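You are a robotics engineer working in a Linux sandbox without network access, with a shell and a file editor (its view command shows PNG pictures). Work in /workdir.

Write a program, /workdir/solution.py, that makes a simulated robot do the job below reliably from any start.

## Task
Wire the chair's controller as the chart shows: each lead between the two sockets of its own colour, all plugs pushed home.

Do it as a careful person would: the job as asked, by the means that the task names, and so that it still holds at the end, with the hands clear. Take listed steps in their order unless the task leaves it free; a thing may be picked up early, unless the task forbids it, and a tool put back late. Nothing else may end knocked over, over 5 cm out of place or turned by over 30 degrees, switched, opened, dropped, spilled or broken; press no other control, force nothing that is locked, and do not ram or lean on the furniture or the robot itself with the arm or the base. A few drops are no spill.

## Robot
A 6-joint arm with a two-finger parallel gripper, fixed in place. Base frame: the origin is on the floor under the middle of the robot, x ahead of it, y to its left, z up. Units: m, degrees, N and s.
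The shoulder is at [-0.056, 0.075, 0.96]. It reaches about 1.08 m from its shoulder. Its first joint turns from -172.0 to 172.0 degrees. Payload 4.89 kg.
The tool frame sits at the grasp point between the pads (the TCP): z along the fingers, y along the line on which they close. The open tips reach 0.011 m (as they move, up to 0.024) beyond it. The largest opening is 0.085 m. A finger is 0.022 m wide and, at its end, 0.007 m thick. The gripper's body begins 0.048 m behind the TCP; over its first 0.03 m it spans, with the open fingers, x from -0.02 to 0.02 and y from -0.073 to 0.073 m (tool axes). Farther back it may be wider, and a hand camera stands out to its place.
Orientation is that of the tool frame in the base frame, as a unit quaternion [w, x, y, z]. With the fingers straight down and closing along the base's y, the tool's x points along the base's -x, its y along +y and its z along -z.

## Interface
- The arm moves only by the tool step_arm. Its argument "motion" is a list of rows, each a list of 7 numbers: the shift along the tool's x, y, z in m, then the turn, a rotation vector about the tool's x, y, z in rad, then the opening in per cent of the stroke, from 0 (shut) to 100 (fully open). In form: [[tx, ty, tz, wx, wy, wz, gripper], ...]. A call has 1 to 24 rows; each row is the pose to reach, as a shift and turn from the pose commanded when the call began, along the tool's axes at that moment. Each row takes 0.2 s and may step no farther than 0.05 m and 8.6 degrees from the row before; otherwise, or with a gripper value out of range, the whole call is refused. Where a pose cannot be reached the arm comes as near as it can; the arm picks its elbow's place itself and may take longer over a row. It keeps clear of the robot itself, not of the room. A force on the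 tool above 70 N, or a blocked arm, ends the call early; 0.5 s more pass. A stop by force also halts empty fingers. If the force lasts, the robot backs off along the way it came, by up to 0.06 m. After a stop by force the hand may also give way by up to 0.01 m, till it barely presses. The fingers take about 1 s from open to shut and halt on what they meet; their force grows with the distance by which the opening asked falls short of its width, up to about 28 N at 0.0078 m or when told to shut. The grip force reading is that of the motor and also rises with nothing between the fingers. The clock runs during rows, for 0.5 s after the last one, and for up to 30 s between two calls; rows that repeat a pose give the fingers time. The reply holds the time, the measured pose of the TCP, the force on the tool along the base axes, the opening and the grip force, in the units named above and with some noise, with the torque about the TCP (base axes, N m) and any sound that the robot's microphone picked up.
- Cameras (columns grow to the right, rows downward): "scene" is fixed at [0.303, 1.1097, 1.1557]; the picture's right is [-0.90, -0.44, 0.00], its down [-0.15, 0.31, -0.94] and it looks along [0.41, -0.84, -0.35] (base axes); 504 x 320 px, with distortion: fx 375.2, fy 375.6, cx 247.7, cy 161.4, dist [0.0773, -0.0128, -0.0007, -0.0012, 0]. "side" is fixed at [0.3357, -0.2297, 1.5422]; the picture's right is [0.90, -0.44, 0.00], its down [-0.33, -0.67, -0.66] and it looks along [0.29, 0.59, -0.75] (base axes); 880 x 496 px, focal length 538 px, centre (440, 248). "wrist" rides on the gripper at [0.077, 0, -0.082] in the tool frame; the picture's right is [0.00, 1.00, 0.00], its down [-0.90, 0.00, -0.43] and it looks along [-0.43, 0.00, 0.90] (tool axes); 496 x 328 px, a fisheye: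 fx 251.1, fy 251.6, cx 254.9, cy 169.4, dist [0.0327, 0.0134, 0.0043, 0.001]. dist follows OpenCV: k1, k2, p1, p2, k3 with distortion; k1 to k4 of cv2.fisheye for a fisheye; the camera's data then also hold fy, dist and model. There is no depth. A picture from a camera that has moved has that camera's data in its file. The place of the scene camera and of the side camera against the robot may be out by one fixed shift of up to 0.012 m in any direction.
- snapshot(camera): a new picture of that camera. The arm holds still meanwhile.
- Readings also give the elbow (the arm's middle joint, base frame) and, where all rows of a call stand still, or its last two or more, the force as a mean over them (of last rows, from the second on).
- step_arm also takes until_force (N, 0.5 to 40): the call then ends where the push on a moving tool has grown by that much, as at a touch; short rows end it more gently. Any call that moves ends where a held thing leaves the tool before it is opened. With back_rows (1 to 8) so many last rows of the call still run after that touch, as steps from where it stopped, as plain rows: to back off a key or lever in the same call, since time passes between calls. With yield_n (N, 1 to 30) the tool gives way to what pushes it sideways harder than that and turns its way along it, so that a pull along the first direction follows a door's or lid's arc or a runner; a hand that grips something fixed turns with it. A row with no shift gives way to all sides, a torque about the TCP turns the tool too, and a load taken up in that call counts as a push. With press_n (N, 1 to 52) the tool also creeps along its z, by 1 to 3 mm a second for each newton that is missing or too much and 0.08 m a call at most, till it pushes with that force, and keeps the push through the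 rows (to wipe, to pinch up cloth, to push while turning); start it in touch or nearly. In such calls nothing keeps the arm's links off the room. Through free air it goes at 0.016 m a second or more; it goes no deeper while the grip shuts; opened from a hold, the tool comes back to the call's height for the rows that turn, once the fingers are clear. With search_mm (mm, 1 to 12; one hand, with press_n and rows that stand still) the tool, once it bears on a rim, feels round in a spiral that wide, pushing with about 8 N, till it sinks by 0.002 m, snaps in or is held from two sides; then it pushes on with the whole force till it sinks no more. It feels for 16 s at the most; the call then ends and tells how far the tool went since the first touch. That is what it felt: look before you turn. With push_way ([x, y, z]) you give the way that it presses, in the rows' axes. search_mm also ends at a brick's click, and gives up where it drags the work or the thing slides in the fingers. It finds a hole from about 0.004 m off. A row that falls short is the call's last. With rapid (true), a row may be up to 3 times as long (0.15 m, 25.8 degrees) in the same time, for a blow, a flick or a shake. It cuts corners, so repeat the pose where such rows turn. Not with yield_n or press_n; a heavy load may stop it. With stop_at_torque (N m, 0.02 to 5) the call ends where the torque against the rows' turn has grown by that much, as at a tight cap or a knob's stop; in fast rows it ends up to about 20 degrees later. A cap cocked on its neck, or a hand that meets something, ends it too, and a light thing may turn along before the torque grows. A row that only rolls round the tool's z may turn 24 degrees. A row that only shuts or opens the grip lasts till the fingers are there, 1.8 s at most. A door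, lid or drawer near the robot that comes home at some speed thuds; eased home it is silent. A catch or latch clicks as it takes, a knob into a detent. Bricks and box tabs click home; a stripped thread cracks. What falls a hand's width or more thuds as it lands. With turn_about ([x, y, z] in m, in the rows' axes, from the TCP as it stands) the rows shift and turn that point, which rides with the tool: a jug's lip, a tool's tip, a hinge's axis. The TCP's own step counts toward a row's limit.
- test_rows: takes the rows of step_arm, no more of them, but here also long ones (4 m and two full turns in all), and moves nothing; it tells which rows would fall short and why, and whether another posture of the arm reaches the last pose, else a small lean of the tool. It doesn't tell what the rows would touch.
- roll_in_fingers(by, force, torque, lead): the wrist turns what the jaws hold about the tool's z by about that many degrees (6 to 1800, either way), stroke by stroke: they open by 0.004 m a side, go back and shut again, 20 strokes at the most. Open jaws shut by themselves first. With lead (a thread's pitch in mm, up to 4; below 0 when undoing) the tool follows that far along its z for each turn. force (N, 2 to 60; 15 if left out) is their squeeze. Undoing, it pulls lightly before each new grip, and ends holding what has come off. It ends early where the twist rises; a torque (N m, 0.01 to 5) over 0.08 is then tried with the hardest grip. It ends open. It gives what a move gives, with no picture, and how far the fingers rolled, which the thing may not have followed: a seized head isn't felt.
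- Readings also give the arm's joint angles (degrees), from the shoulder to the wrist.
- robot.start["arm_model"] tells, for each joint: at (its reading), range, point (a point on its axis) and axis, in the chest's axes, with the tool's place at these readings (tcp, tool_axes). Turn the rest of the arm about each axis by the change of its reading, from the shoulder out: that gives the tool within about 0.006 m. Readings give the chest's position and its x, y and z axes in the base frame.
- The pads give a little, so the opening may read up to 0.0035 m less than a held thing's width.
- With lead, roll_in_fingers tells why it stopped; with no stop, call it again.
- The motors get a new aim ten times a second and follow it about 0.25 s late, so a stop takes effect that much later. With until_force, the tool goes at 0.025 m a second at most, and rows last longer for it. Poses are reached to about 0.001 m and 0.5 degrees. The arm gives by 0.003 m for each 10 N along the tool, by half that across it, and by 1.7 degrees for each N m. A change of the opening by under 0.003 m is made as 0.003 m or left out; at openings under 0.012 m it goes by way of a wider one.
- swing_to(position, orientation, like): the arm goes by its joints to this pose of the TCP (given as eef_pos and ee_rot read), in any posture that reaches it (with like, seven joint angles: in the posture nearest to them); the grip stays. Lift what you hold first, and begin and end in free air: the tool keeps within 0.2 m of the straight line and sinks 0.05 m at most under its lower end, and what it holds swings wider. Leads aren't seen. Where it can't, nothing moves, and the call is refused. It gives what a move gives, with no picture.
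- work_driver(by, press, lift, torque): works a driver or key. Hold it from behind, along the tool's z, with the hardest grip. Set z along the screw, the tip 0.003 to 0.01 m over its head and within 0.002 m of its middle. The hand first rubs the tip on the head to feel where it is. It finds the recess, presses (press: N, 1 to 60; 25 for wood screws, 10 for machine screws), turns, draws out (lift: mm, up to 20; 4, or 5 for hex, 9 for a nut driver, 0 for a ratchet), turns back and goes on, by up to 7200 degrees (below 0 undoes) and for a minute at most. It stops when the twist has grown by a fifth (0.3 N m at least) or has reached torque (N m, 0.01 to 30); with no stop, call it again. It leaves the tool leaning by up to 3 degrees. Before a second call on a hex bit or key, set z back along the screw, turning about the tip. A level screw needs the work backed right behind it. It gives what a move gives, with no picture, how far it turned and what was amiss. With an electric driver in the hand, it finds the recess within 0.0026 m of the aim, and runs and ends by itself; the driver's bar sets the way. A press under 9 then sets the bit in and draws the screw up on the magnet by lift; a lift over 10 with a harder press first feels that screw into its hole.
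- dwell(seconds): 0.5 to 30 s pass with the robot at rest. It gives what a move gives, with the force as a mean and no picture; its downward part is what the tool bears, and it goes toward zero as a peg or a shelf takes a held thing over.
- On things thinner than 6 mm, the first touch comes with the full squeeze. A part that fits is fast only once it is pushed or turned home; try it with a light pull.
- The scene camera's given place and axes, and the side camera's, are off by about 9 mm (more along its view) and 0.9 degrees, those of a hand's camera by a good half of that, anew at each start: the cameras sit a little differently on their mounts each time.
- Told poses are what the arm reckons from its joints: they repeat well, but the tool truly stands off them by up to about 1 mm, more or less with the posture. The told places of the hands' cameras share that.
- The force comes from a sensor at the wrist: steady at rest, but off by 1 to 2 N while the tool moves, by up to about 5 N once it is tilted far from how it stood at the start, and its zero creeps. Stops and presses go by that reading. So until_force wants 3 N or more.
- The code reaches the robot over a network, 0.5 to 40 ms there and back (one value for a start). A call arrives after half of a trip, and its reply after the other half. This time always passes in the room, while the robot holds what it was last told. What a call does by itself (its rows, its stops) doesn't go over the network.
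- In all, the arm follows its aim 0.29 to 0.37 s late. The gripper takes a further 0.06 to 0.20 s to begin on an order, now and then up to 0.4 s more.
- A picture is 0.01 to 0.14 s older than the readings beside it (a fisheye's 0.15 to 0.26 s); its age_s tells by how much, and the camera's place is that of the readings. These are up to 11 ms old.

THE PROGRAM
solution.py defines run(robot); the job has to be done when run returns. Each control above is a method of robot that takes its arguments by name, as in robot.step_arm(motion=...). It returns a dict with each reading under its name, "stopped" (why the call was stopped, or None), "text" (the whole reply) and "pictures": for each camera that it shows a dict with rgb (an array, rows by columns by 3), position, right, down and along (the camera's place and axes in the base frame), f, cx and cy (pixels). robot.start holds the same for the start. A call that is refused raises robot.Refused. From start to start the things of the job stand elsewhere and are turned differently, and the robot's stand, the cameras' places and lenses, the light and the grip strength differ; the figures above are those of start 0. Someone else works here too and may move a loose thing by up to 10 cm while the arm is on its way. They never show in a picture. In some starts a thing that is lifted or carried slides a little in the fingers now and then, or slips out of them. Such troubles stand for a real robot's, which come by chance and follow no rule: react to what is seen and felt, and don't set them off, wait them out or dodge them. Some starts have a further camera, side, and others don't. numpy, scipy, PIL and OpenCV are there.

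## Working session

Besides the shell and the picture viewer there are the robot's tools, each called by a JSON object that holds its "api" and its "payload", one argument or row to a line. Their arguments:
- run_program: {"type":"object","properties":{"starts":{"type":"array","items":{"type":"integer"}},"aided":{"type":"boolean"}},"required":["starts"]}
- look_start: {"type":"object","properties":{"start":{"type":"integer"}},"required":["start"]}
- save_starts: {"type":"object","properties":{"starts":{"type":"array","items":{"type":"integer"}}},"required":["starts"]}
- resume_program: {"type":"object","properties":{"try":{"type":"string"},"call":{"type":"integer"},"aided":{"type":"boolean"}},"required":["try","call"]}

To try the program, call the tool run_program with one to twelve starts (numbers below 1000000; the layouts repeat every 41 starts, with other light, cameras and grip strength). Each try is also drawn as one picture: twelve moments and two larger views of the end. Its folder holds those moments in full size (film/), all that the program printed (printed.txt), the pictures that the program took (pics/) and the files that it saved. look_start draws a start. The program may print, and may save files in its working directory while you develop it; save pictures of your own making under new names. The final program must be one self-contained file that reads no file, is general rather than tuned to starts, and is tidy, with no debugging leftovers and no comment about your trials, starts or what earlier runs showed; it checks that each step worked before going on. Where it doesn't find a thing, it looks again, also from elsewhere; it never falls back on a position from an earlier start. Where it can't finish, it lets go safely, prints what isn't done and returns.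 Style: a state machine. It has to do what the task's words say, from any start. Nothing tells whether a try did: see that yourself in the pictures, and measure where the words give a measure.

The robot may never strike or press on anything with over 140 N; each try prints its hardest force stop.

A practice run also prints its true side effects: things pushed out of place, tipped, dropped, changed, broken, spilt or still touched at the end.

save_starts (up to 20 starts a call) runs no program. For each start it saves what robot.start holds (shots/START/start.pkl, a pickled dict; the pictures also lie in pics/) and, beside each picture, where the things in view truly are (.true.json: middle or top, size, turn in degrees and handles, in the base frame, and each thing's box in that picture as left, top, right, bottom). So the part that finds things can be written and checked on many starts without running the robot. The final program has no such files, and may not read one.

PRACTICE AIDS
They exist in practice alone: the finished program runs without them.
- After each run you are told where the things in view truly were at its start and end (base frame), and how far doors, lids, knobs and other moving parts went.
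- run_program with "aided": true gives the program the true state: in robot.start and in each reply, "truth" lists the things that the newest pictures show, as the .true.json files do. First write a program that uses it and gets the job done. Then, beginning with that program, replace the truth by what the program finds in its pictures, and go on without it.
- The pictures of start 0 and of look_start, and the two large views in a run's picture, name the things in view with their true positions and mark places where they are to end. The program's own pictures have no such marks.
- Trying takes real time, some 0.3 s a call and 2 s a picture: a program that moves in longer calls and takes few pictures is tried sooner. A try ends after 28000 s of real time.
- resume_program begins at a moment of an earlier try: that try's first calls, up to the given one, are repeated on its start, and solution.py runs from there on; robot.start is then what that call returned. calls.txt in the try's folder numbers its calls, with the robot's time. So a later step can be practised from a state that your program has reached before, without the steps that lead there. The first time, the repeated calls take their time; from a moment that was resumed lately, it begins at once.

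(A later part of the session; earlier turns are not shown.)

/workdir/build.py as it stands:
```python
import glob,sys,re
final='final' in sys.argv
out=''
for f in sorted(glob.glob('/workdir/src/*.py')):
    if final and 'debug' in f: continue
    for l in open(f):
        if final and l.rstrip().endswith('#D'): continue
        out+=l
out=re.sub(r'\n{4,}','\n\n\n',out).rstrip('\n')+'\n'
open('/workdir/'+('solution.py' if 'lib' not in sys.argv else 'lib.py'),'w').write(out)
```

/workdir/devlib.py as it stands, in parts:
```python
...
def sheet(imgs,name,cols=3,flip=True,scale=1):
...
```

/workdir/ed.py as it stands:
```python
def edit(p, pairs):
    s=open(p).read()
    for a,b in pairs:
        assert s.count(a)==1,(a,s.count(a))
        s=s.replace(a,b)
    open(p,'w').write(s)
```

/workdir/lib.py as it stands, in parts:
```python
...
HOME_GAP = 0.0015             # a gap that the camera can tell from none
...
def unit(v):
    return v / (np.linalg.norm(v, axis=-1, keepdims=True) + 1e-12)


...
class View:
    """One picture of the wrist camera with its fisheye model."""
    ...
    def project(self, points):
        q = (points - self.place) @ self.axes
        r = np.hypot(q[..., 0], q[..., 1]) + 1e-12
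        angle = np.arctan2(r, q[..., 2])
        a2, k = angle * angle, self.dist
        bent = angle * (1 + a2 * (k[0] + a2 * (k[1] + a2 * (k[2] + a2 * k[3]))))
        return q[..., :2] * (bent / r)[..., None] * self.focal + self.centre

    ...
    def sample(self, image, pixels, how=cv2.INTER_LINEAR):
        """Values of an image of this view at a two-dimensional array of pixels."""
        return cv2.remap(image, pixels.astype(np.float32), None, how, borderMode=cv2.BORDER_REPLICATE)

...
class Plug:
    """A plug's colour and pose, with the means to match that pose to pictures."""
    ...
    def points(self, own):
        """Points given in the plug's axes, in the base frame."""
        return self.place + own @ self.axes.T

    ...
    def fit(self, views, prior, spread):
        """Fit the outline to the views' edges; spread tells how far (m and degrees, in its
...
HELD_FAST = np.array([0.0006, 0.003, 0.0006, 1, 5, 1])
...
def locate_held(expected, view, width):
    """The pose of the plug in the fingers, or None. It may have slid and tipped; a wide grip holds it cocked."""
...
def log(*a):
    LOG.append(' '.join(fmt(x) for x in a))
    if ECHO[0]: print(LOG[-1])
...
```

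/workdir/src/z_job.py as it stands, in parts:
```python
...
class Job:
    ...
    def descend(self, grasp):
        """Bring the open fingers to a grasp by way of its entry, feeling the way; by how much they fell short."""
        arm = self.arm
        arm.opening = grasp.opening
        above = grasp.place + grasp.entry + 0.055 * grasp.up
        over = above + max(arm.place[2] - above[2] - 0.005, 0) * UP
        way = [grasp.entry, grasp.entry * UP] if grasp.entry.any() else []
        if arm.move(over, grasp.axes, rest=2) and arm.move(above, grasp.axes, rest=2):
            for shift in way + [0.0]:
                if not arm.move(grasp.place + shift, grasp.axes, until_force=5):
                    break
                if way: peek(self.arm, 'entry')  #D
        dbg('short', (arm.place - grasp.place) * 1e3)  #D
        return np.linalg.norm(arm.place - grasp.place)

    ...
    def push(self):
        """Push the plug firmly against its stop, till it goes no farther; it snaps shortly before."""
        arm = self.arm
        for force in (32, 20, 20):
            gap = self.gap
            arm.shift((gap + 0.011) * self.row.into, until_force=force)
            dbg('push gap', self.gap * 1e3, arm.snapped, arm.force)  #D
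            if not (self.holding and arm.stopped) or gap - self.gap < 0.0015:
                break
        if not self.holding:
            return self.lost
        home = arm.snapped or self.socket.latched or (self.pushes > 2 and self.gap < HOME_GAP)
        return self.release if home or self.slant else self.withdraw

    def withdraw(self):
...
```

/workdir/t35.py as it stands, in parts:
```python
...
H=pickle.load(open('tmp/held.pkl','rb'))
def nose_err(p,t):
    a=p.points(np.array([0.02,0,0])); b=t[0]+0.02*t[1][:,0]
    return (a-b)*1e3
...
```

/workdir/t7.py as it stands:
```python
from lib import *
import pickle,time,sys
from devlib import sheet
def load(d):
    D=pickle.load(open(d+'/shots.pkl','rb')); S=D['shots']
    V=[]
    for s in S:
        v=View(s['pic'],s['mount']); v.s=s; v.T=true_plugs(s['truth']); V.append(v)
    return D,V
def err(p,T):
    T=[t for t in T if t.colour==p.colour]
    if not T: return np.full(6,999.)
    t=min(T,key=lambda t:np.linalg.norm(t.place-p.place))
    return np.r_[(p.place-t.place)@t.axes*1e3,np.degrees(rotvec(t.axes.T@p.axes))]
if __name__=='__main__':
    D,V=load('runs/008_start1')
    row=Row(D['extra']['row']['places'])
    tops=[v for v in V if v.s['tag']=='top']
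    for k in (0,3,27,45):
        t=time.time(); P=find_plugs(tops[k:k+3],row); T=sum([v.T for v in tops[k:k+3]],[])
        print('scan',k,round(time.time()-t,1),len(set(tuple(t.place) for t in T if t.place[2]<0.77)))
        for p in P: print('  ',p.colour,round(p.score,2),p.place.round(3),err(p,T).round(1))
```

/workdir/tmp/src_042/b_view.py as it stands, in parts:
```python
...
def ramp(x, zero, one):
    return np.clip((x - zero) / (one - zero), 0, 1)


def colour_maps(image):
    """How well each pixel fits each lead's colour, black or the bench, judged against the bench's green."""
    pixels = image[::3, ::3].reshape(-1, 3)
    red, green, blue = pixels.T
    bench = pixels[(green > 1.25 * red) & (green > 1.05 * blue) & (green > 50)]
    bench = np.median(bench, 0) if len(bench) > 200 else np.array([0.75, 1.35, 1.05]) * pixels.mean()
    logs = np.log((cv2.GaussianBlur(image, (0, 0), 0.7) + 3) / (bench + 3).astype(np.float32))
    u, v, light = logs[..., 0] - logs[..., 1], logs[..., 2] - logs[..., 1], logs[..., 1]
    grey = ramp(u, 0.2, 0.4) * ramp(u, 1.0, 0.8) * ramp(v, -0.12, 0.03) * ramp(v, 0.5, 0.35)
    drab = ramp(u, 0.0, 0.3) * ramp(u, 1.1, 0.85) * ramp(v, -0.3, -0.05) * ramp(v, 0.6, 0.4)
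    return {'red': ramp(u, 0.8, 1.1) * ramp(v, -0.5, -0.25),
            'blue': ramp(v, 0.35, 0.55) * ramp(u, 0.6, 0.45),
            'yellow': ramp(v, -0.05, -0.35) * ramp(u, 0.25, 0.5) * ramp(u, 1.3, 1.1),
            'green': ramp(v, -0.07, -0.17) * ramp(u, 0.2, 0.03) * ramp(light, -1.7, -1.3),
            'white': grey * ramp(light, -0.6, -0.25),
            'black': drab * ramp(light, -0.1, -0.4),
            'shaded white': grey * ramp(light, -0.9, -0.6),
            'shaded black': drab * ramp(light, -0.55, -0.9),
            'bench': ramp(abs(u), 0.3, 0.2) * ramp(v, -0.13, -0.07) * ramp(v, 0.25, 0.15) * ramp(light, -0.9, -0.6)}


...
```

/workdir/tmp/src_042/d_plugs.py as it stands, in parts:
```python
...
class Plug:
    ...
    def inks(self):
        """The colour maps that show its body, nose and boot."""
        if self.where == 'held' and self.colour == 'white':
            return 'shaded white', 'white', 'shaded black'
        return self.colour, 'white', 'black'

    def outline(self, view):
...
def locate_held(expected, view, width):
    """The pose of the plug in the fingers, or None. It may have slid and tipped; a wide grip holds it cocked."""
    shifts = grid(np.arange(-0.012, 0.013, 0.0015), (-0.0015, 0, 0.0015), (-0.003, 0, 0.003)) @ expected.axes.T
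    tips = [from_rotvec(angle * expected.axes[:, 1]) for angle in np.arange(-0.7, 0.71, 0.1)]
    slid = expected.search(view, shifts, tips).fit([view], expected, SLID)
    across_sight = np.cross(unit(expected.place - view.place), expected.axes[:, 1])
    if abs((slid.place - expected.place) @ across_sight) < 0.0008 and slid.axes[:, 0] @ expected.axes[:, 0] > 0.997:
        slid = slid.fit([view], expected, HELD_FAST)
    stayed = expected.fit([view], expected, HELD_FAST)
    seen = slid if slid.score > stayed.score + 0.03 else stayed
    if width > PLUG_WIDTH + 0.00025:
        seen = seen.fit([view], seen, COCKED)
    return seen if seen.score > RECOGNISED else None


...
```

View /workdir/tmp/a.png

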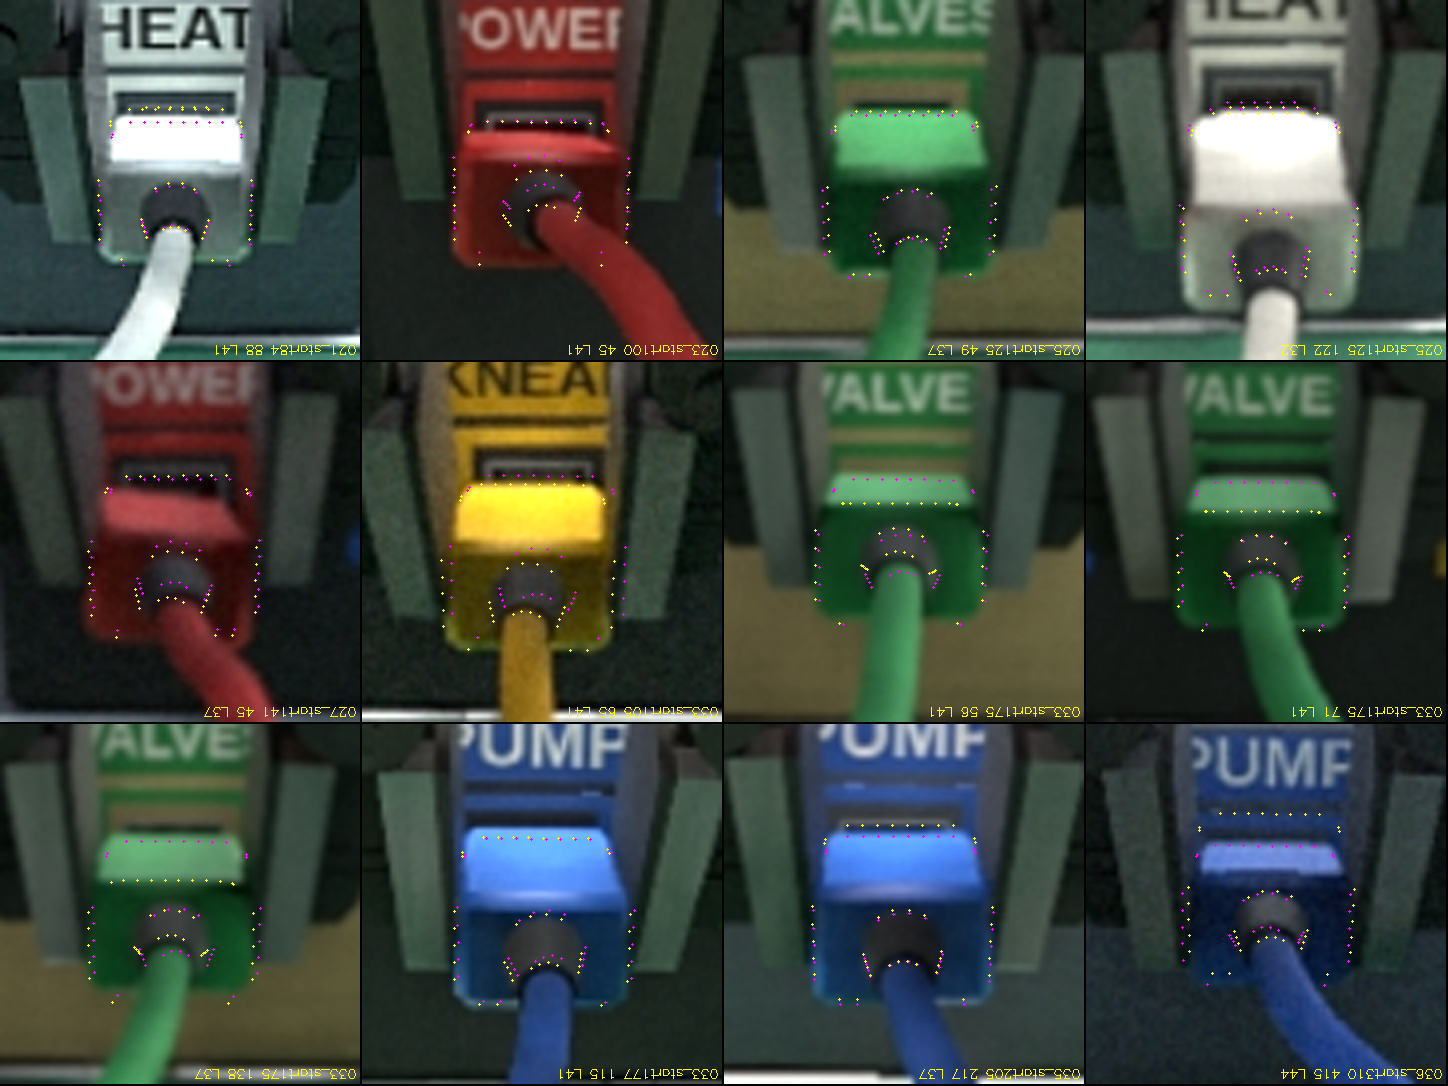

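```bash
cd /workdir && cat > t36.py <<'EOF'
from t35 import *
for h in H:
    if h['lean']<32 or h['col']!='green' or h['n']>1: continue
    v=View(h['pic'],h['mount']); t=Plug('green',*h['exp'],'held')
    if abs(nose_err(t,h['true'])).max()>2.5: continue
    image=v.image; pixels = image[::3, ::3].reshape(-1, 3); red, green, blue = pixels.T
    bench = pixels[(green > 1.25 * red) & (green > 1.05 * blue) & (green > 50)]; bench=np.median(bench,0)
    logs = np.log((cv2.GaussianBlur(image, (0, 0), 0.7) + 3) / (bench + 3).astype(np.float32))
    def at(p):
        l=v.sample(logs,v.project(t.points(np.array([[p]]))))[0,0]; return np.round([l[0]-l[1],l[2]-l[1],l[1]],2)
    print(h['d'],h['lean'],'top',at([-0.005,0,0.007]),'back',at([-0.02,0.007,0.002]),'pad',at([-0.012,0.014,0.004]))
EOF
python3 t36.py
```

```text
025_start125 37 top [-0.03 -0.2   0.22] back [-0.78 -0.45 -1.13] pad [ 0.46  0.13 -0.64]
025_start128 41 top [-0.24 -0.28  0.39] back [-0.84 -0.51 -1.15] pad [ 0.25  0.1  -1.04]
033_start105 41 top [-0.02 -0.19  0.21] back [-0.76 -0.41 -0.9 ] pad [ 0.43  0.12 -0.65]
033_start175 41 top [ 0.13 -0.1   0.19] back [-0.54 -0.42 -0.8 ] pad [ 0.48  0.14 -0.7 ]
033_start175 41 top [ 0.17 -0.09  0.21] back [-0.66 -0.53 -0.98] pad [ 0.5   0.07 -0.54]
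033_start175 37 top [ 0.18 -0.07  0.13] back [-0.8  -0.47 -0.83] pad [ 0.46  0.15 -0.65]
033_start175 32 top [ 0.09 -0.12  0.18] back [-0.89 -0.47 -1.04] pad [ 0.51  0.17 -0.6 ]
033_start177 41 top [-0.26 -0.26  0.32] back [-0.59 -0.42 -0.87] pad [ 0.26  0.07 -0.71]
041_start63 32 top [-0.25 -0.27  0.29] back [-0.57 -0.5  -0.82] pad [ 0.4   0.13 -0.68]
045_start115 37 top [-0.08 -0.18  0.37] back [-0.29 -0.43 -1.11] pad [ 0.44  0.04 -0.6 ]
045_start74 44 top [ 0.25 -0.04  0.15] back [-0.43 -0.4  -0.96] pad [ 0.46  0.13 -0.82]
```

```bash
cd /workdir && nproc && cat > t37.py <<'EOF'
# offline score of locate_held on all cached looks
from t35 import *
from multiprocessing import Pool
def one(i):
    h=H[i]; v=View(h['pic'],h['mount']); e=Plug(h['col'],*h['exp'],'held'); s=locate_held(e,v,h['width'])
    t=h['true']
    if t[1][:,0]@e.axes[:,0]<0: t=(t[0],-t[1])
    return nose_err(e,t),(nose_err(s,t) if s else np.full(3,99.)),s.score if s else 0,e.fit([v],e,HELD_FAST).score
if __name__=='__main__':
    cv2.setNumThreads(1)
    R=Pool(8).map(one,range(len(H)),20)
    E=np.array([r[0] for r in R]); S=np.array([r[1] for r in R]); lean=np.array([h['lean'] for h in H]); n=np.array([h['n'] for h in H])
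    bad=lambda A:(abs(A[:,2])>3)|(abs(A[:,0])>4)
    for name,m in (('low first',(lean<32)&(n==1)),('low later',(lean<32)&(n>1)),('high first',(lean>=32)&(n==1)),('high later',(lean>=32)&(n>1))):
        print(name,m.sum(),'exp bad',bad(E)[m].sum(),'seen bad',bad(S)[m].sum(),'spoiled',(bad(S)&~bad(E))[m].sum(),'median |z|',np.median(abs(S[m,2])).round(2))
    if len(sys.argv)>1:
        for h,r in zip(H,R):
            if h['lean']>=32 and (bad(r[0][None])[0] or bad(r[1][None])[0]): print(h['d'],h['k'],h['col'],h['lean'],h['n'],r[0].round(0),r[1].round(0),round(r[2],2),round(r[3],2))
EOF
time OMP_NUM_THREADS=1 python3 t37.py v
```

```text
2
low first 944 exp bad 15 seen bad 8 spoiled 4 median |z| 0.49
low later 183 exp bad 15 seen bad 4 spoiled 0 median |z| 0.6
high first 105 exp bad 3 seen bad 8 spoiled 7 median |z| 0.55
high later 46 exp bad 21 seen bad 17 spoiled 1 median |z| 0.91
023_start100 45 red 41 1 [-2. -2.  3.] [-2. -2.  3.] 0.78 0.77
023_start100 47 red 41 2 [-1. -1.  4.] [-1. -1.  3.] 0.77 0.77
025_start125 122 white 32 1 [ 1. -1.  3.] [ 1. -1.  3.] 0.91 0.91
027_start141 45 red 37 1 [-2. -6.  3.] [-2. -5.  4.] 0.77 0.79
027_start141 47 red 37 2 [ 0. -1.  5.] [-2. -1.  1.] 0.83 0.74
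033_start105 65 yellow 41 1 [-5. -0.  2.] [-4.  1.  1.] 0.87 0.69
033_start105 67 yellow 41 2 [-5. -1.  3.] [-5. -0.  2.] 0.84 0.84
033_start105 70 yellow 41 3 [-5. -0.  2.] [-5.  1.  1.] 0.86 0.86
033_start105 73 yellow 41 4 [-4. -0.  0.] [-4.  1.  0.] 0.71 0.71
033_start175 45 red 41 2 [ 5.  1. -2.] [ 5.  1. -2.] 0.71 0.71
033_start175 47 red 41 3 [ 8.  2. -2.] [ 8.  1. -1.] 0.63 0.63
033_start175 56 green 41 1 [ 1. -0. -1.] [-0.  0. -6.] 0.83 0.7
033_start175 58 green 41 2 [ 1.  0. -6.] [ 1.  1. -7.] 0.89 0.89
033_start175 61 green 41 3 [ 4.  2. -6.] [ 2.  1. -4.] 0.92 0.87
033_start175 71 green 41 1 [ 1. -0. -0.] [-0.  0. -6.] 0.82 0.59
033_start175 73 green 41 2 [ 2.  0. -6.] [ 1.  0. -6.] 0.89 0.89
033_start175 90 white 41 3 [ 6.  1. -1.] [6. 3. 0.] 0.6 0.6
033_start175 138 green 37 1 [-0. -0. -1.] [ 0.  0. -9.] 0.83 0.58
033_start175 140 green 37 2 [13.  0. -9.] [13.  1. -8.] 0.9 0.9
033_start175 142 green 37 3 [13.  0. -8.] [13.  1. -8.] 0.87 0.87
033_start177 59 green 41 2 [ 7.  1. -2.] [ 4.  1. -1.] 0.86 0.8
033_start177 61 green 41 3 [ 5.  1. -1.] [ 5.  1. -2.] 0.84 0.84
033_start177 77 green 41 3 [ 4.  1. -1.] [ 4.  1. -1.] 0.91 0.91
033_start177 119 blue 41 3 [ 7.  1. -2.] [-0.  0. -0.] 0.72 0.68
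036_start310 415 blue 44 1 [-1. -0. -1.] [ 1. -1.  6.] 0.75 0.7
045_start433 82 blue 44 1 [ 1. -1. -0.] [-2.  0. -9.] 0.67 0.62
045_start433 84 blue 44 2 [ 1. -0. -9.] [3. 0. 1.] 0.72 0.57
045_start74 109 green 44 1 [ 0. -0. -1.] [ 0.  1. -6.] 0.79 0.56
045_start74 111 green 44 2 [11. -0. -6.] [ 9.  1. -7.] 0.85 0.73
045_start74 113 green 44 3 [15. -0. -8.] [ 15.   2. -11.] 0.78 0.63
045_start74 189 green 41 2 [-0. -0. -1.] [ 1.  1. -5.] 0.7 0.63
045_start74 191 green 41 3 [12. -0.  2.] [11.  0.  4.] 0.49 0.18
real	0m46.369s
user	1m26.693s
sys	0m4.280s
```

```bash
cd /workdir && cp -r src tmp/src_045 && python3 - <<'EOF'
from ed import edit
edit('src/b_view.py',[("""    return {'red':""","""    green = ramp(v, -0.07, -0.17) * ramp(u, 0.2, 0.03) * ramp(light, -1.7, -1.3)
    glare = ramp(u - v, 0.08, 0.15) * ramp(u, 0.42, 0.32) * ramp(v, 0.04, -0.01) * ramp(light, -0.1, 0.05)
    return {'red':"""),
("""            'green': ramp(v, -0.07, -0.17) * ramp(u, 0.2, 0.03) * ramp(light, -1.7, -1.3),
""","""            'green': green,
"""),
("""            'shaded white'""","""            'glossy green': np.maximum(green, glare),
            'shaded white'""")])
edit('src/d_plugs.py',[("""        return self.colour, 'white', 'black'
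""","""        if self.where == 'held' and self.colour == 'green':
            return 'glossy green', 'white', 'black'
        return self.colour, 'white', 'black'
""")])
EOF
python3 build.py lib; OMP_NUM_THREADS=1 python3 t37.py v | grep -v ' [234] \['
python3 - <<'EOF'
from ed import edit
edit('src/d_plugs.py',[("""    seen = slid if slid.score > stayed.score + 0.03 else stayed
""","""    end_on = unit(expected.place - view.place) @ expected.axes[:, 0] > 0.88  # then the outline tells less
    seen = slid if slid.score > stayed.score + (0.1 if end_on else 0.03) else stayed
""")])
EOF
python3 build.py lib; OMP_NUM_THREADS=1 python3 t37.py v | grep -v ' [234] \['
```

```text
low first 944 exp bad 15 seen bad 9 spoiled 4 median |z| 0.49
low later 183 exp bad 15 seen bad 4 spoiled 0 median |z| 0.6
high first 105 exp bad 3 seen bad 5 spoiled 4 median |z| 0.53
high later 46 exp bad 21 seen bad 15 spoiled 1 median |z| 0.74
023_start100 45 red 41 1 [-2. -2.  3.] [-2. -2.  3.] 0.78 0.77
025_start125 122 white 32 1 [ 1. -1.  3.] [ 1. -1.  3.] 0.91 0.91
027_start141 45 red 37 1 [-2. -6.  3.] [-2. -5.  4.] 0.77 0.79
033_start105 65 yellow 41 1 [-5. -0.  2.] [-4.  1.  1.] 0.87 0.69
036_start310 415 blue 44 1 [-1. -0. -1.] [ 1. -1.  6.] 0.75 0.7
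045_start433 82 blue 44 1 [ 1. -1. -0.] [-2.  0. -9.] 0.67 0.62
045_start74 187 green 41 1 [-1.  0. -2.] [-2.  1.  3.] 0.77 0.73
low first 944 exp bad 15 seen bad 8 spoiled 3 median |z| 0.49
low later 183 exp bad 15 seen bad 4 spoiled 0 median |z| 0.6
high first 105 exp bad 3 seen bad 2 spoiled 1 median |z| 0.52
high later 46 exp bad 21 seen bad 18 spoiled 0 median |z| 0.78
023_start100 45 red 41 1 [-2. -2.  3.] [-2. -2.  3.] 0.78 0.77
025_start125 122 white 32 1 [ 1. -1.  3.] [ 1. -1.  3.] 0.91 0.91
027_start141 45 red 37 1 [-2. -6.  3.] [-2. -5.  4.] 0.77 0.79
033_start105 65 yellow 41 1 [-5. -0.  2.] [-4.  1.  1.] 0.87 0.69
```

```bash
cd /workdir && python3 - <<'EOF'
from ed import edit
edit('src/z_job.py',[("""        arm = self.arm
        for force in (32, 20, 20):
""","""        arm, first = self.arm, self.gap
        for force in (32, 20, 20):
"""),
("""        home = arm.snapped or self.socket.latched or (self.pushes > 2 and self.gap < HOME_GAP)
        return self.release if home or self.slant else self.withdraw
""","""        if arm.snapped or self.socket.latched or self.slant or (self.pushes > 2 and self.gap < HOME_GAP):
            return self.release
        if self.gap < 0:                # all the way without a snap: the fingers slid along the plug
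            self.hold.offset -= (first - self.gap) * self.hold.axes[:, 0]
        return self.withdraw
""")])
EOF
python3 build.py
```

```text
(no output)
```

{"api": "run_program", "payload": {
  "starts": [74,156,197,238,443,466,469,472],
  "aided": true
}}

```text
start 74: the program ran to its end; ended at 1458 s after 984 calls; force stops 0; side effects: none; picture: runs/046_start74/film.png
truly, at the start (base frame, m): red lead middle [0.633, 0.356, 0.748]; red plug middle [0.753, 0.298, 0.747], turned -73.0 degrees; red plug middle [0.723, 0.397, 0.747], turned -73.0 degrees; blue lead middle [0.562, 0.461, 0.744]; blue plug middle [0.659, 0.367, 0.748], turned -112.0 degrees; blue plug middle [0.693, 0.466, 0.747], turned -111.0 degrees; yellow lead middle [0.662, 0.191, 0.743]; yellow plug middle [0.786, 0.237, 0.747], turned -93.0 degrees; yellow plug middle [0.781, 0.133, 0.747], turned -93.0 degrees; green lead middle [0.561, 0.098, 0.743]; green plug middle [0.651, 0.197, 0.747], turned -66.0 degrees; green plug middle [0.693, 0.1, 0.747], turned -66.0 degrees; white lead middle [0.69, -0.245, 0.743]; white plug middle [0.766, -0.136, 0.747], turned -58.0 degrees; white plug middle [0.821, -0.224, 0.747], turned -58.0 degrees
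truly, at the end (base frame, m): red lead middle [0.754, 0.378, 0.763]; red plug middle [0.85, 0.284, 0.782], turned -90.0 degrees; red plug middle [0.85, 0.395, 0.782], turned -90.0 degrees; blue lead middle [0.755, 0.389, 0.767]; blue plug middle [0.85, 0.242, 0.782], turned -90.0 degrees; blue plug middle [0.85, 0.535, 0.782], turned -90.0 degrees; yellow lead middle [0.733, 0.083, 0.761]; yellow plug middle [0.85, 0.157, 0.782], turned -88.0 degrees; yellow plug middle [0.85, 0.035, 0.781], turned -90.0 degrees; green lead middle [0.775, 0.085, 0.778]; green plug middle [0.85, 0.2, 0.782], turned -90.0 degrees; green plug middle [0.85, -0.058, 0.782], turned -90.0 degrees; white lead middle [0.748, -0.019, 0.766]; white plug middle [0.85, 0.116, 0.782], turned -90.0 degrees; white plug middle [0.85, -0.15, 0.782], turned -90.0 degrees; limit switch middle [1.056, 0.702, 0.753], turned -90.0 degrees
A green plug was put down, to be taken afresh.
A green plug was missed by the fingers.
A green plug lay awkwardly and had to be moved by its cord.
A green plug was missed by the fingers.
A green plug was missed by the fingers.
A green plug is not where it was seen.
A green plug is not where it was seen.
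A green plug lay awkwardly and had to be moved by its cord.
A green plug is not where it was seen.
A green plug is not where it was seen.
A green plug lay awkwardly and had to be moved by its cord.
A green plug lay on its side and had to be tipped over.
A green plug lay on its side and had to be tipped over.
A green plug lay awkwardly and had to be moved by its cord.
A green plug is no longer seen in its socket.
A green plug is not where it was seen.
A green plug lay on its side and had to be tipped over.
A green plug lay on its side and had to be tipped over.
A green plug lay awkwardly and had to be moved by its cord.
A green plug is not where it was seen.
All leads are wired.
19 1458

start 156: the program ran to its end; ended at 691 s after 436 calls; force stops 0; side effects: none; picture: runs/046_start156/film.png
truly, at the start (base frame, m): red lead middle [0.633, 0.356, 0.748]; red plug middle [0.753, 0.298, 0.747], turned -73.0 degrees; red plug middle [0.723, 0.397, 0.747], turned -73.0 degrees; blue lead middle [0.562, 0.461, 0.744]; blue plug middle [0.659, 0.367, 0.748], turned -112.0 degrees; blue plug middle [0.693, 0.466, 0.747], turned -111.0 degrees; yellow lead middle [0.662, 0.191, 0.743]; yellow plug middle [0.786, 0.237, 0.747], turned -93.0 degrees; yellow plug middle [0.781, 0.133, 0.747], turned -93.0 degrees; green lead middle [0.561, 0.098, 0.743]; green plug middle [0.651, 0.197, 0.747], turned -66.0 degrees; green plug middle [0.693, 0.1, 0.747], turned -66.0 degrees; white lead middle [0.69, -0.245, 0.743]; white plug middle [0.766, -0.136, 0.747], turned -58.0 degrees; white plug middle [0.821, -0.224, 0.747], turned -58.0 degrees
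truly, at the end (base frame, m): red lead middle [0.754, 0.378, 0.763]; red plug middle [0.85, 0.284, 0.782], turned -90.0 degrees; red plug middle [0.85, 0.395, 0.782], turned -90.0 degrees; blue lead middle [0.755, 0.389, 0.767]; blue plug middle [0.85, 0.242, 0.782], turned -90.0 degrees; blue plug middle [0.85, 0.535, 0.782], turned -90.0 degrees; yellow lead middle [0.744, 0.064, 0.761]; yellow plug middle [0.85, 0.158, 0.782], turned -89.0 degrees; yellow plug middle [0.85, 0.035, 0.782], turned -90.0 degrees; green lead middle [0.747, 0.072, 0.761]; green plug middle [0.85, 0.2, 0.782], turned -90.0 degrees; green plug middle [0.85, -0.058, 0.782], turned -90.0 degrees; white lead middle [0.748, -0.016, 0.764]; white plug middle [0.85, 0.116, 0.782], turned -90.0 degrees; white plug middle [0.85, -0.15, 0.782], turned -90.0 degrees; parts bin middle [1.13, 0.7, 0.782], turned -92.0 degrees
A yellow plug may have come loose.
A yellow plug is not home.
A green plug may have come loose.
All leads are wired.
3 691

start 197: the program ran to its end; ended at 863 s after 554 calls; force stops 0; side effects: none; picture: runs/046_start197/film.png
truly, at the start (base frame, m): red lead middle [0.633, 0.356, 0.748]; red plug middle [0.753, 0.298, 0.747], turned -73.0 degrees; red plug middle [0.723, 0.397, 0.747], turned -73.0 degrees; blue lead middle [0.562, 0.461, 0.744]; blue plug middle [0.659, 0.367, 0.748], turned -112.0 degrees; blue plug middle [0.693, 0.466, 0.747], turned -111.0 degrees; yellow lead middle [0.662, 0.191, 0.743]; yellow plug middle [0.786, 0.237, 0.747], turned -93.0 degrees; yellow plug middle [0.781, 0.133, 0.747], turned -93.0 degrees; green lead middle [0.561, 0.098, 0.743]; green plug middle [0.651, 0.197, 0.747], turned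 -66.0 degrees; green plug middle [0.693, 0.1, 0.747], turned -66.0 degrees; white lead middle [0.69, -0.245, 0.743]; white plug middle [0.766, -0.136, 0.747], turned -58.0 degrees; white plug middle [0.821, -0.224, 0.747], turned -58.0 degrees
truly, at the end (base frame, m): red lead middle [0.754, 0.378, 0.763]; red plug middle [0.85, 0.284, 0.782], turned -90.0 degrees; red plug middle [0.85, 0.395, 0.782], turned -90.0 degrees; blue lead middle [0.755, 0.389, 0.767]; blue plug middle [0.85, 0.242, 0.782], turned -90.0 degrees; blue plug middle [0.85, 0.535, 0.782], turned -90.0 degrees; yellow lead middle [0.737, 0.077, 0.761]; yellow plug middle [0.85, 0.158, 0.782], turned -90.0 degrees; yellow plug middle [0.85, 0.035, 0.782], turned -90.0 degrees; green lead middle [0.745, 0.072, 0.767]; green plug middle [0.85, 0.2, 0.782], turned -89.0 degrees; green plug middle [0.85, -0.058, 0.782], turned -90.0 degrees; white lead middle [0.746, -0.016, 0.769]; white plug middle [0.85, 0.116, 0.782], turned -90.0 degrees; white plug middle [0.85, -0.15, 0.782], turned -90.0 degrees; parts bin middle [1.13, 0.7, 0.782], turned -92.0 degrees
A blue plug is not home.
A green plug was put down, to be taken afresh.
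A yellow plug is no longer seen in its socket.
A blue plug may have come loose.
A blue plug is not home.
All leads are wired.
4 863

start 238: the program ran to its end; ended at 1014 s after 669 calls; force stops 0; side effects: none; picture: runs/046_start238/film.png
truly, at the start (base frame, m): red lead middle [0.633, 0.356, 0.748]; red plug middle [0.753, 0.298, 0.747], turned -73.0 degrees; red plug middle [0.723, 0.397, 0.747], turned -73.0 degrees; blue lead middle [0.562, 0.461, 0.744]; blue plug middle [0.659, 0.367, 0.748], turned -112.0 degrees; blue plug middle [0.693, 0.466, 0.747], turned -111.0 degrees; yellow lead middle [0.662, 0.192, 0.743]; yellow plug middle [0.786, 0.238, 0.747], turned -93.0 degrees; yellow plug middle [0.781, 0.134, 0.747], turned -93.0 degrees; green lead middle [0.561, 0.099, 0.743]; green plug middle [0.651, 0.197, 0.747], turned -66.0 degrees; green plug middle [0.693, 0.1, 0.747], turned -66.0 degrees; white lead middle [0.69, -0.244, 0.743]; white plug middle [0.766, -0.135, 0.747], turned -58.0 degrees; white plug middle [0.821, -0.223, 0.747], turned -58.0 degrees
truly, at the end (base frame, m): red lead middle [0.754, 0.378, 0.763]; red plug middle [0.85, 0.285, 0.782], turned -90.0 degrees; red plug middle [0.85, 0.396, 0.782], turned -90.0 degrees; blue lead middle [0.755, 0.389, 0.767]; blue plug middle [0.85, 0.242, 0.782], turned -90.0 degrees; blue plug middle [0.85, 0.536, 0.782], turned -90.0 degrees; yellow lead middle [0.731, 0.092, 0.763]; yellow plug middle [0.85, 0.158, 0.782], turned -90.0 degrees; yellow plug middle [0.85, 0.035, 0.782], turned -90.0 degrees; green lead middle [0.775, 0.059, 0.777]; green plug middle [0.85, 0.2, 0.782], turned 90.0 degrees; green plug middle [0.85, -0.058, 0.782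], turned 90.0 degrees; white lead middle [0.747, -0.016, 0.765]; white plug middle [0.85, 0.116, 0.782], turned -90.0 degrees; white plug middle [0.85, -0.15, 0.782], turned -90.0 degrees; limit switch middle [1.056, 0.702, 0.753], turned -90.0 degrees
A green plug was put down, to be taken afresh.
A yellow plug may have come loose.
A yellow plug is not home.
A green plug is not where it was seen.
A green plug was missed by the fingers.
A green plug lay awkwardly and had to be moved by its cord.
A yellow plug may have come loose.
A yellow plug is not home.
A yellow plug is no longer seen in its socket.
All leads are wired.
8 1014

start 443: the program ran to its end; ended at 642 s after 408 calls; force stops 0; side effects: none; picture: runs/046_start443/film.png
truly, at the start (base frame, m): red lead middle [0.633, 0.356, 0.748]; red plug middle [0.753, 0.298, 0.747], turned -73.0 degrees; red plug middle [0.723, 0.397, 0.747], turned -73.0 degrees; blue lead middle [0.562, 0.461, 0.744]; blue plug middle [0.659, 0.367, 0.748], turned -112.0 degrees; blue plug middle [0.693, 0.466, 0.747], turned -111.0 degrees; yellow lead middle [0.662, 0.191, 0.743]; yellow plug middle [0.786, 0.237, 0.747], turned -93.0 degrees; yellow plug middle [0.781, 0.133, 0.747], turned -93.0 degrees; green lead middle [0.561, 0.098, 0.743]; green plug middle [0.651, 0.197, 0.747], turned -66.0 degrees; green plug middle [0.693, 0.1, 0.747], turned -66.0 degrees; white lead middle [0.69, -0.245, 0.743]; white plug middle [0.766, -0.136, 0.747], turned -58.0 degrees; white plug middle [0.821, -0.224, 0.747], turned -58.0 degrees
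truly, at the end (base frame, m): red lead middle [0.754, 0.378, 0.763]; red plug middle [0.85, 0.284, 0.782], turned -90.0 degrees; red plug middle [0.85, 0.395, 0.782], turned -90.0 degrees; blue lead middle [0.755, 0.389, 0.767]; blue plug middle [0.85, 0.242, 0.782], turned -90.0 degrees; blue plug middle [0.85, 0.535, 0.782], turned -90.0 degrees; yellow lead middle [0.731, 0.097, 0.76]; yellow plug middle [0.85, 0.158, 0.782], turned -90.0 degrees; yellow plug middle [0.85, 0.035, 0.782], turned -90.0 degrees; green lead middle [0.745, 0.071, 0.768]; green plug middle [0.85, 0.2, 0.782], turned -90.0 degrees; green plug middle [0.85, -0.058, 0.782], turned -90.0 degrees; white lead middle [0.747, -0.016, 0.765]; white plug middle [0.85, 0.116, 0.782], turned -89.0 degrees; white plug middle [0.85, -0.15, 0.782], turned -90.0 degrees; limit switch middle [1.143, 0.658, 0.753], turned -92.0 degrees
All leads are wired.
0 642

start 466: the program ran to its end; ended at 653 s after 432 calls; force stops 0; side effects: none; picture: runs/046_start466/film.png
truly, at the start (base frame, m): red lead middle [0.536, 0.362, 0.743]; red plug middle [0.653, 0.299, 0.747], turned -95.0 degrees; red plug middle [0.662, 0.403, 0.747], turned -95.0 degrees; blue lead middle [0.573, 0.512, 0.743]; blue plug middle [0.687, 0.446, 0.747], turned -97.0 degrees; blue plug middle [0.7, 0.549, 0.747], turned -97.0 degrees; yellow lead middle [0.609, 0.192, 0.745]; yellow plug middle [0.713, 0.277, 0.747], turned -66.0 degrees; yellow plug middle [0.736, 0.187, 0.747], turned -73.0 degrees; green lead middle [0.632, 0.092, 0.743]; green plug middle [0.762, 0.089, 0.747], turned -115.0 degrees; green plug middle [0.723, -0.006, 0.747], turned -112.0 degrees; white lead middle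 [0.515, 0.003, 0.743]; white plug middle [0.638, 0.054, 0.747], turned -88.0 degrees; white plug middle [0.635, -0.051, 0.747], turned -92.0 degrees
truly, at the end (base frame, m): red lead middle [0.68, 0.338, 0.762]; red plug middle [0.8, 0.284, 0.782], turned -90.0 degrees; red plug middle [0.8, 0.395, 0.782], turned -90.0 degrees; blue lead middle [0.704, 0.388, 0.772]; blue plug middle [0.8, 0.242, 0.782], turned -90.0 degrees; blue plug middle [0.8, 0.535, 0.782], turned -90.0 degrees; yellow lead middle [0.681, 0.096, 0.762]; yellow plug middle [0.8, 0.158, 0.782], turned -90.0 degrees; yellow plug middle [0.8, 0.035, 0.782], turned -90.0 degrees; green lead middle [0.701, 0.058, 0.765]; green plug middle [0.8, 0.2, 0.782], turned -90.0 degrees; green plug middle [0.8, -0.058, 0.782], turned -90.0 degrees; white lead middle [0.699, -0.007, 0.763]; white plug middle [0.8, 0.116, 0.782], turned -90.0 degrees; white plug middle [0.8, -0.15, 0.782], turned -91.0 degrees; limit switch middle [1.093, 0.658, 0.753], turned -92.0 degrees
A white plug may have come loose.
A white plug is not home.
All leads are wired.
2 653

start 469: the program ran to its end; ended at 890 s after 574 calls; force stops 0; side effects: none; picture: runs/046_start469/film.png
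truly, at the start (base frame, m): red lead middle [0.596, 0.319, 0.743]; red plug middle [0.709, 0.247, 0.747], turned -98.0 degrees; red plug middle [0.723, 0.35, 0.747], turned -98.0 degrees; blue lead middle [0.637, 0.592, 0.743]; blue plug middle [0.738, 0.507, 0.747], turned -107.0 degrees; blue plug middle [0.769, 0.606, 0.747], turned -107.0 degrees; yellow lead middle [0.582, 0.228, 0.745]; yellow plug middle [0.687, 0.303, 0.747], turned -83.0 degrees; yellow plug middle [0.717, 0.196, 0.747], turned -80.0 degrees; green lead middle [0.569, 0.092, 0.746]; green plug middle [0.618, 0.225, 0.747], turned -38.0 degrees; green plug middle [0.673, 0.146, 0.748], turned -32.0 degrees; white lead middle [0.573, 0.049, 0.743]; white plug middle [0.705, 0.068, 0.747], turned -104.0 degrees; white plug middle [0.677, -0.032, 0.747], turned -105.0 degrees
truly, at the end (base frame, m): red lead middle [0.68, 0.387, 0.761]; red plug middle [0.8, 0.334, 0.782], turned -90.0 degrees; red plug middle [0.8, 0.445, 0.782], turned -90.0 degrees; blue lead middle [0.704, 0.438, 0.771]; blue plug middle [0.8, 0.292, 0.782], turned -90.0 degrees; blue plug middle [0.8, 0.585, 0.782], turned -90.0 degrees; yellow lead middle [0.707, 0.101, 0.767]; yellow plug middle [0.8, 0.208, 0.782], turned -89.0 degrees; yellow plug middle [0.8, 0.085, 0.782], turned -90.0 degrees; green lead middle [0.701, 0.108, 0.764]; green plug middle [0.8, 0.25, 0.782], turned -90.0 degrees; green plug middle [0.8, -0.007, 0.782], turned -92.0 degrees; white lead middle [0.701, 0.045, 0.762]; white plug middle [0.8, 0.166, 0.782], turned -90.0 degrees; white plug middle [0.8, -0.1, 0.782], turned -90.0 degrees; parts bin middle [1.08, 0.75, 0.782], turned -92.0 degrees
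A green plug is not where it was seen.
A green plug is not where it was seen.
A green plug lay awkwardly and had to be moved by its cord.
A green plug was missed by the fingers.
A green plug may have come loose.
A white plug may have come loose.
A white plug is not home.
A green plug may have come loose.
All leads are wired.
8 890

start 472: the program ran to its end; ended at 675 s after 453 calls; force stops 0; side effects: none; picture: runs/046_start472/film.png
truly, at the start (base frame, m): red lead middle [0.625, 0.506, 0.745]; red plug middle [0.71, 0.409, 0.747], turned -118.0 degrees; red plug middle [0.759, 0.5, 0.747], turned -118.0 degrees; blue lead middle [0.498, 0.561, 0.742]; blue plug middle [0.602, 0.479, 0.747], turned -105.0 degrees; blue plug middle [0.629, 0.58, 0.747], turned -105.0 degrees; yellow lead middle [0.619, 0.303, 0.743]; yellow plug middle [0.749, 0.328, 0.747], turned -102.0 degrees; yellow plug middle [0.727, 0.226, 0.747], turned -102.0 degrees; green lead middle [0.604, 0.147, 0.743]; green plug middle [0.732, 0.183, 0.747], turned -98.0 degrees; green plug middle [0.718, 0.08, 0.747], turned -95.0 degrees; white lead middle [0.552, 0.054, 0.745]; white plug middle [0.666, 0.125, 0.747], turned -82.0 degrees; white plug middle [0.68, 0.02, 0.747], turned -82.0 degrees
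truly, at the end (base frame, m): red lead middle [0.681, 0.435, 0.761]; red plug middle [0.8, 0.385, 0.782], turned -90.0 degrees; red plug middle [0.8, 0.496, 0.782], turned -90.0 degrees; blue lead middle [0.704, 0.489, 0.771]; blue plug middle [0.8, 0.343, 0.782], turned -90.0 degrees; blue plug middle [0.8, 0.636, 0.782], turned -90.0 degrees; yellow lead middle [0.681, 0.197, 0.761]; yellow plug middle [0.8, 0.258, 0.782], turned -90.0 degrees; yellow plug middle [0.8, 0.135, 0.782], turned -90.0 degrees; green lead middle [0.701, 0.158, 0.766]; green plug middle [0.8, 0.3, 0.782], turned -90.0 degrees; green plug middle [0.8, 0.042, 0.782], turned -90.0 degrees; white lead middle [0.7, 0.096, 0.767]; white plug middle [0.8, 0.216, 0.782], turned -90.0 degrees; white plug middle [0.8, -0.05, 0.782], turned -90.0 degrees; parts bin middle [1.08, 0.8, 0.782], turned -92.0 degrees
A blue plug was missed by the fingers.
All leads are wired.
1 675
```

```bash
cd /workdir; for s in 74 238 197; do echo == $s; grep 'chosen\|FAIL\|pop\|look.* top' runs/046_start$s/log.txt | awk '/look/{if(!p)printf "[%s] ",$2; p=1; next}{p=0; print}' | sed 's/ *# //; s/mv .*pop.*/POP/' | cut -c1-110 | head -22; done
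```

```text
== 74
[16]chosen yellow ('[0.7809 0.1333 0.7452]', -4) to [0.8595 0.0355 0.7805]
[25]chosen yellow ('[0.7873 0.237  0.7451]', 9) to [0.8595 0.1583 0.7805]
[34]chosen red ('[0.7527 0.2978 0.7452]', 17) to [0.8597 0.2844 0.7803]
[43]chosen red ('[0.7226 0.3967 0.7452]', 17) to [0.8599 0.3955 0.7803]
[52]chosen blue ('[0.6729 0.3756 0.7452]', -18) to [0.8596 0.2424 0.7804]
[61]chosen blue ('[0.7015 0.4654 0.7451]', 50) to [0.86   0.5356 0.7803]
[70]chosen white ('[ 0.7654 -0.1358  0.7452]', 32) to [0.8595 0.1164 0.7805]
[79]chosen white ('[ 0.8162 -0.2017  0.7452]', -58) to [ 0.8595 -0.1497  0.7807]
[88]chosen green ('[0.6928 0.0998 0.745 ]', 26) to [ 0.8595 -0.0576  0.7806]
[97]chosen green ('[0.7531 0.0693 0.7451]', -16) to [0.8595 0.2003 0.7805]
FAIL put_down green
[129]chosen green ('[0.7542 0.1242 0.7451]', -32) to [0.8595 0.2003 0.7805]
FAIL take green
[138]chosen green ('[0.7879 0.14   0.7451]', -16) to [0.8595 0.2003 0.7805]
FAIL hoist green
[147]chosen green ('[0.7501 0.1289 0.7451]', -3) to [0.8595 0.2003 0.7805]
FAIL take green
[156]chosen green ('[0.7793 0.147  0.7451]', -19) to [0.8595 0.2003 0.7805]
FAIL take green
[165]chosen green ('[0.7944 0.0899 0.7451]', -44) to [0.8595 0.2003 0.7805]
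FAIL hover green
[170]chosen green ('[0.7945 0.0903 0.7451]', -45) to [0.8595 0.2003 0.7805]
== 238
[10]chosen yellow ('[0.7814 0.1332 0.7456]', -3) to [0.8597 0.0355 0.7807]
[19]chosen yellow ('[0.7881 0.2382 0.7455]', 11) to [0.8597 0.1583 0.7808]
[28]chosen red ('[0.7527 0.2976 0.7456]', 17) to [0.8598 0.2843 0.7808]
[37]chosen red ('[0.7228 0.3969 0.7455]', 17) to [0.8599 0.3953 0.7807]
[46]chosen blue ('[0.6737 0.3751 0.7454]', -18) to [0.8597 0.2423 0.7809]
[55]chosen blue ('[0.7018 0.4656 0.7454]', 50) to [0.8599 0.5354 0.7808]
[64]chosen white ('[ 0.7653 -0.1355  0.7456]', 32) to [0.8597 0.1164 0.7808]
[75]chosen white ('[ 0.819  -0.2044  0.7455]', -59) to [ 0.8594 -0.1493  0.7809]
[84]chosen green ('[0.6939 0.0975 0.7455]', 25) to [ 0.8594 -0.0576  0.7808]
FAIL put_down green
FAIL check_all yellow
FAIL inspect yellow
[100]chosen green ('[0.6831 0.0748 0.7455]', -28) to [0.8597 0.2003 0.7809]
FAIL hover green
[109]chosen green ('[0.6929 0.0598 0.7455]', -60) to [ 0.8594 -0.0576  0.7808]
FAIL take green
[121]chosen green ('[0.6809 0.0702 0.7455]', 18) to [0.8597 0.2003 0.7809]
[137]chosen green ('[0.669  0.0415 0.7455]', -111) to [ 0.8594 -0.0576  0.7808]
FAIL hoist green
    POP
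[146]chosen green ('[0.6574 0.1091 0.7455]', -109) to [ 0.8594 -0.0576  0.7808]
FAIL check_all yellow
== 197
[10]chosen yellow ('[0.7812 0.134  0.7472]', -4) to [0.8603 0.0357 0.7824]
[19]chosen yellow ('[0.7884 0.2376 0.7472]', 9) to [0.8605 0.1586 0.7825]
[30]chosen red ('[0.7533 0.2981 0.7472]', 17) to [0.861  0.2847 0.7825]
[39]chosen red ('[0.7232 0.3973 0.7472]', 18) to [0.8614 0.3957 0.7825]
[48]chosen blue ('[0.6748 0.3772 0.7472]', -18) to [0.8607 0.2426 0.7825]
[57]chosen blue ('[0.7033 0.4665 0.7471]', 49) to [0.8619 0.5359 0.7826]
FAIL inspect blue
[68]chosen green ('[0.6931 0.1012 0.7471]', 24) to [ 0.8601 -0.0573  0.7825]
    POP
FAIL put_down green
[92]chosen yellow ('[0.7841 0.0444 0.7471]', -11) to [0.8603 0.0357 0.7824]
[101]chosen green ('[0.7323 0.0986 0.7471]', -18) to [0.8606 0.2005 0.7825]
[110]chosen green ('[0.7094 0.0682 0.7471]', -31) to [ 0.8601 -0.0573  0.7825]
[119]chosen white ('[ 0.7654 -0.135   0.7472]', 32) to [0.8603 0.1166 0.7826]
[128]chosen white ('[ 0.8175 -0.2023  0.7472]', -59) to [ 0.8598 -0.149   0.7825]
FAIL check_all blue
FAIL inspect blue
```

```bash
cd /workdir && python3 build.py lib && python3 - <<'EOF'
from t7 import *
ims=[]
for d,ks in (('046_start238',(11,20,85,86,101)),('046_start74',(89,90,98,130))):
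    S=pickle.load(open('runs/'+d+'/shots.pkl','rb'))['shots']
    for k in ks:
        im=np.array(S[k]['pic']['rgb']).copy(); ims.append(im)
sheet(ims,'tmp/a.png',3,scale=1)
EOF
```

```text
(no output)
```

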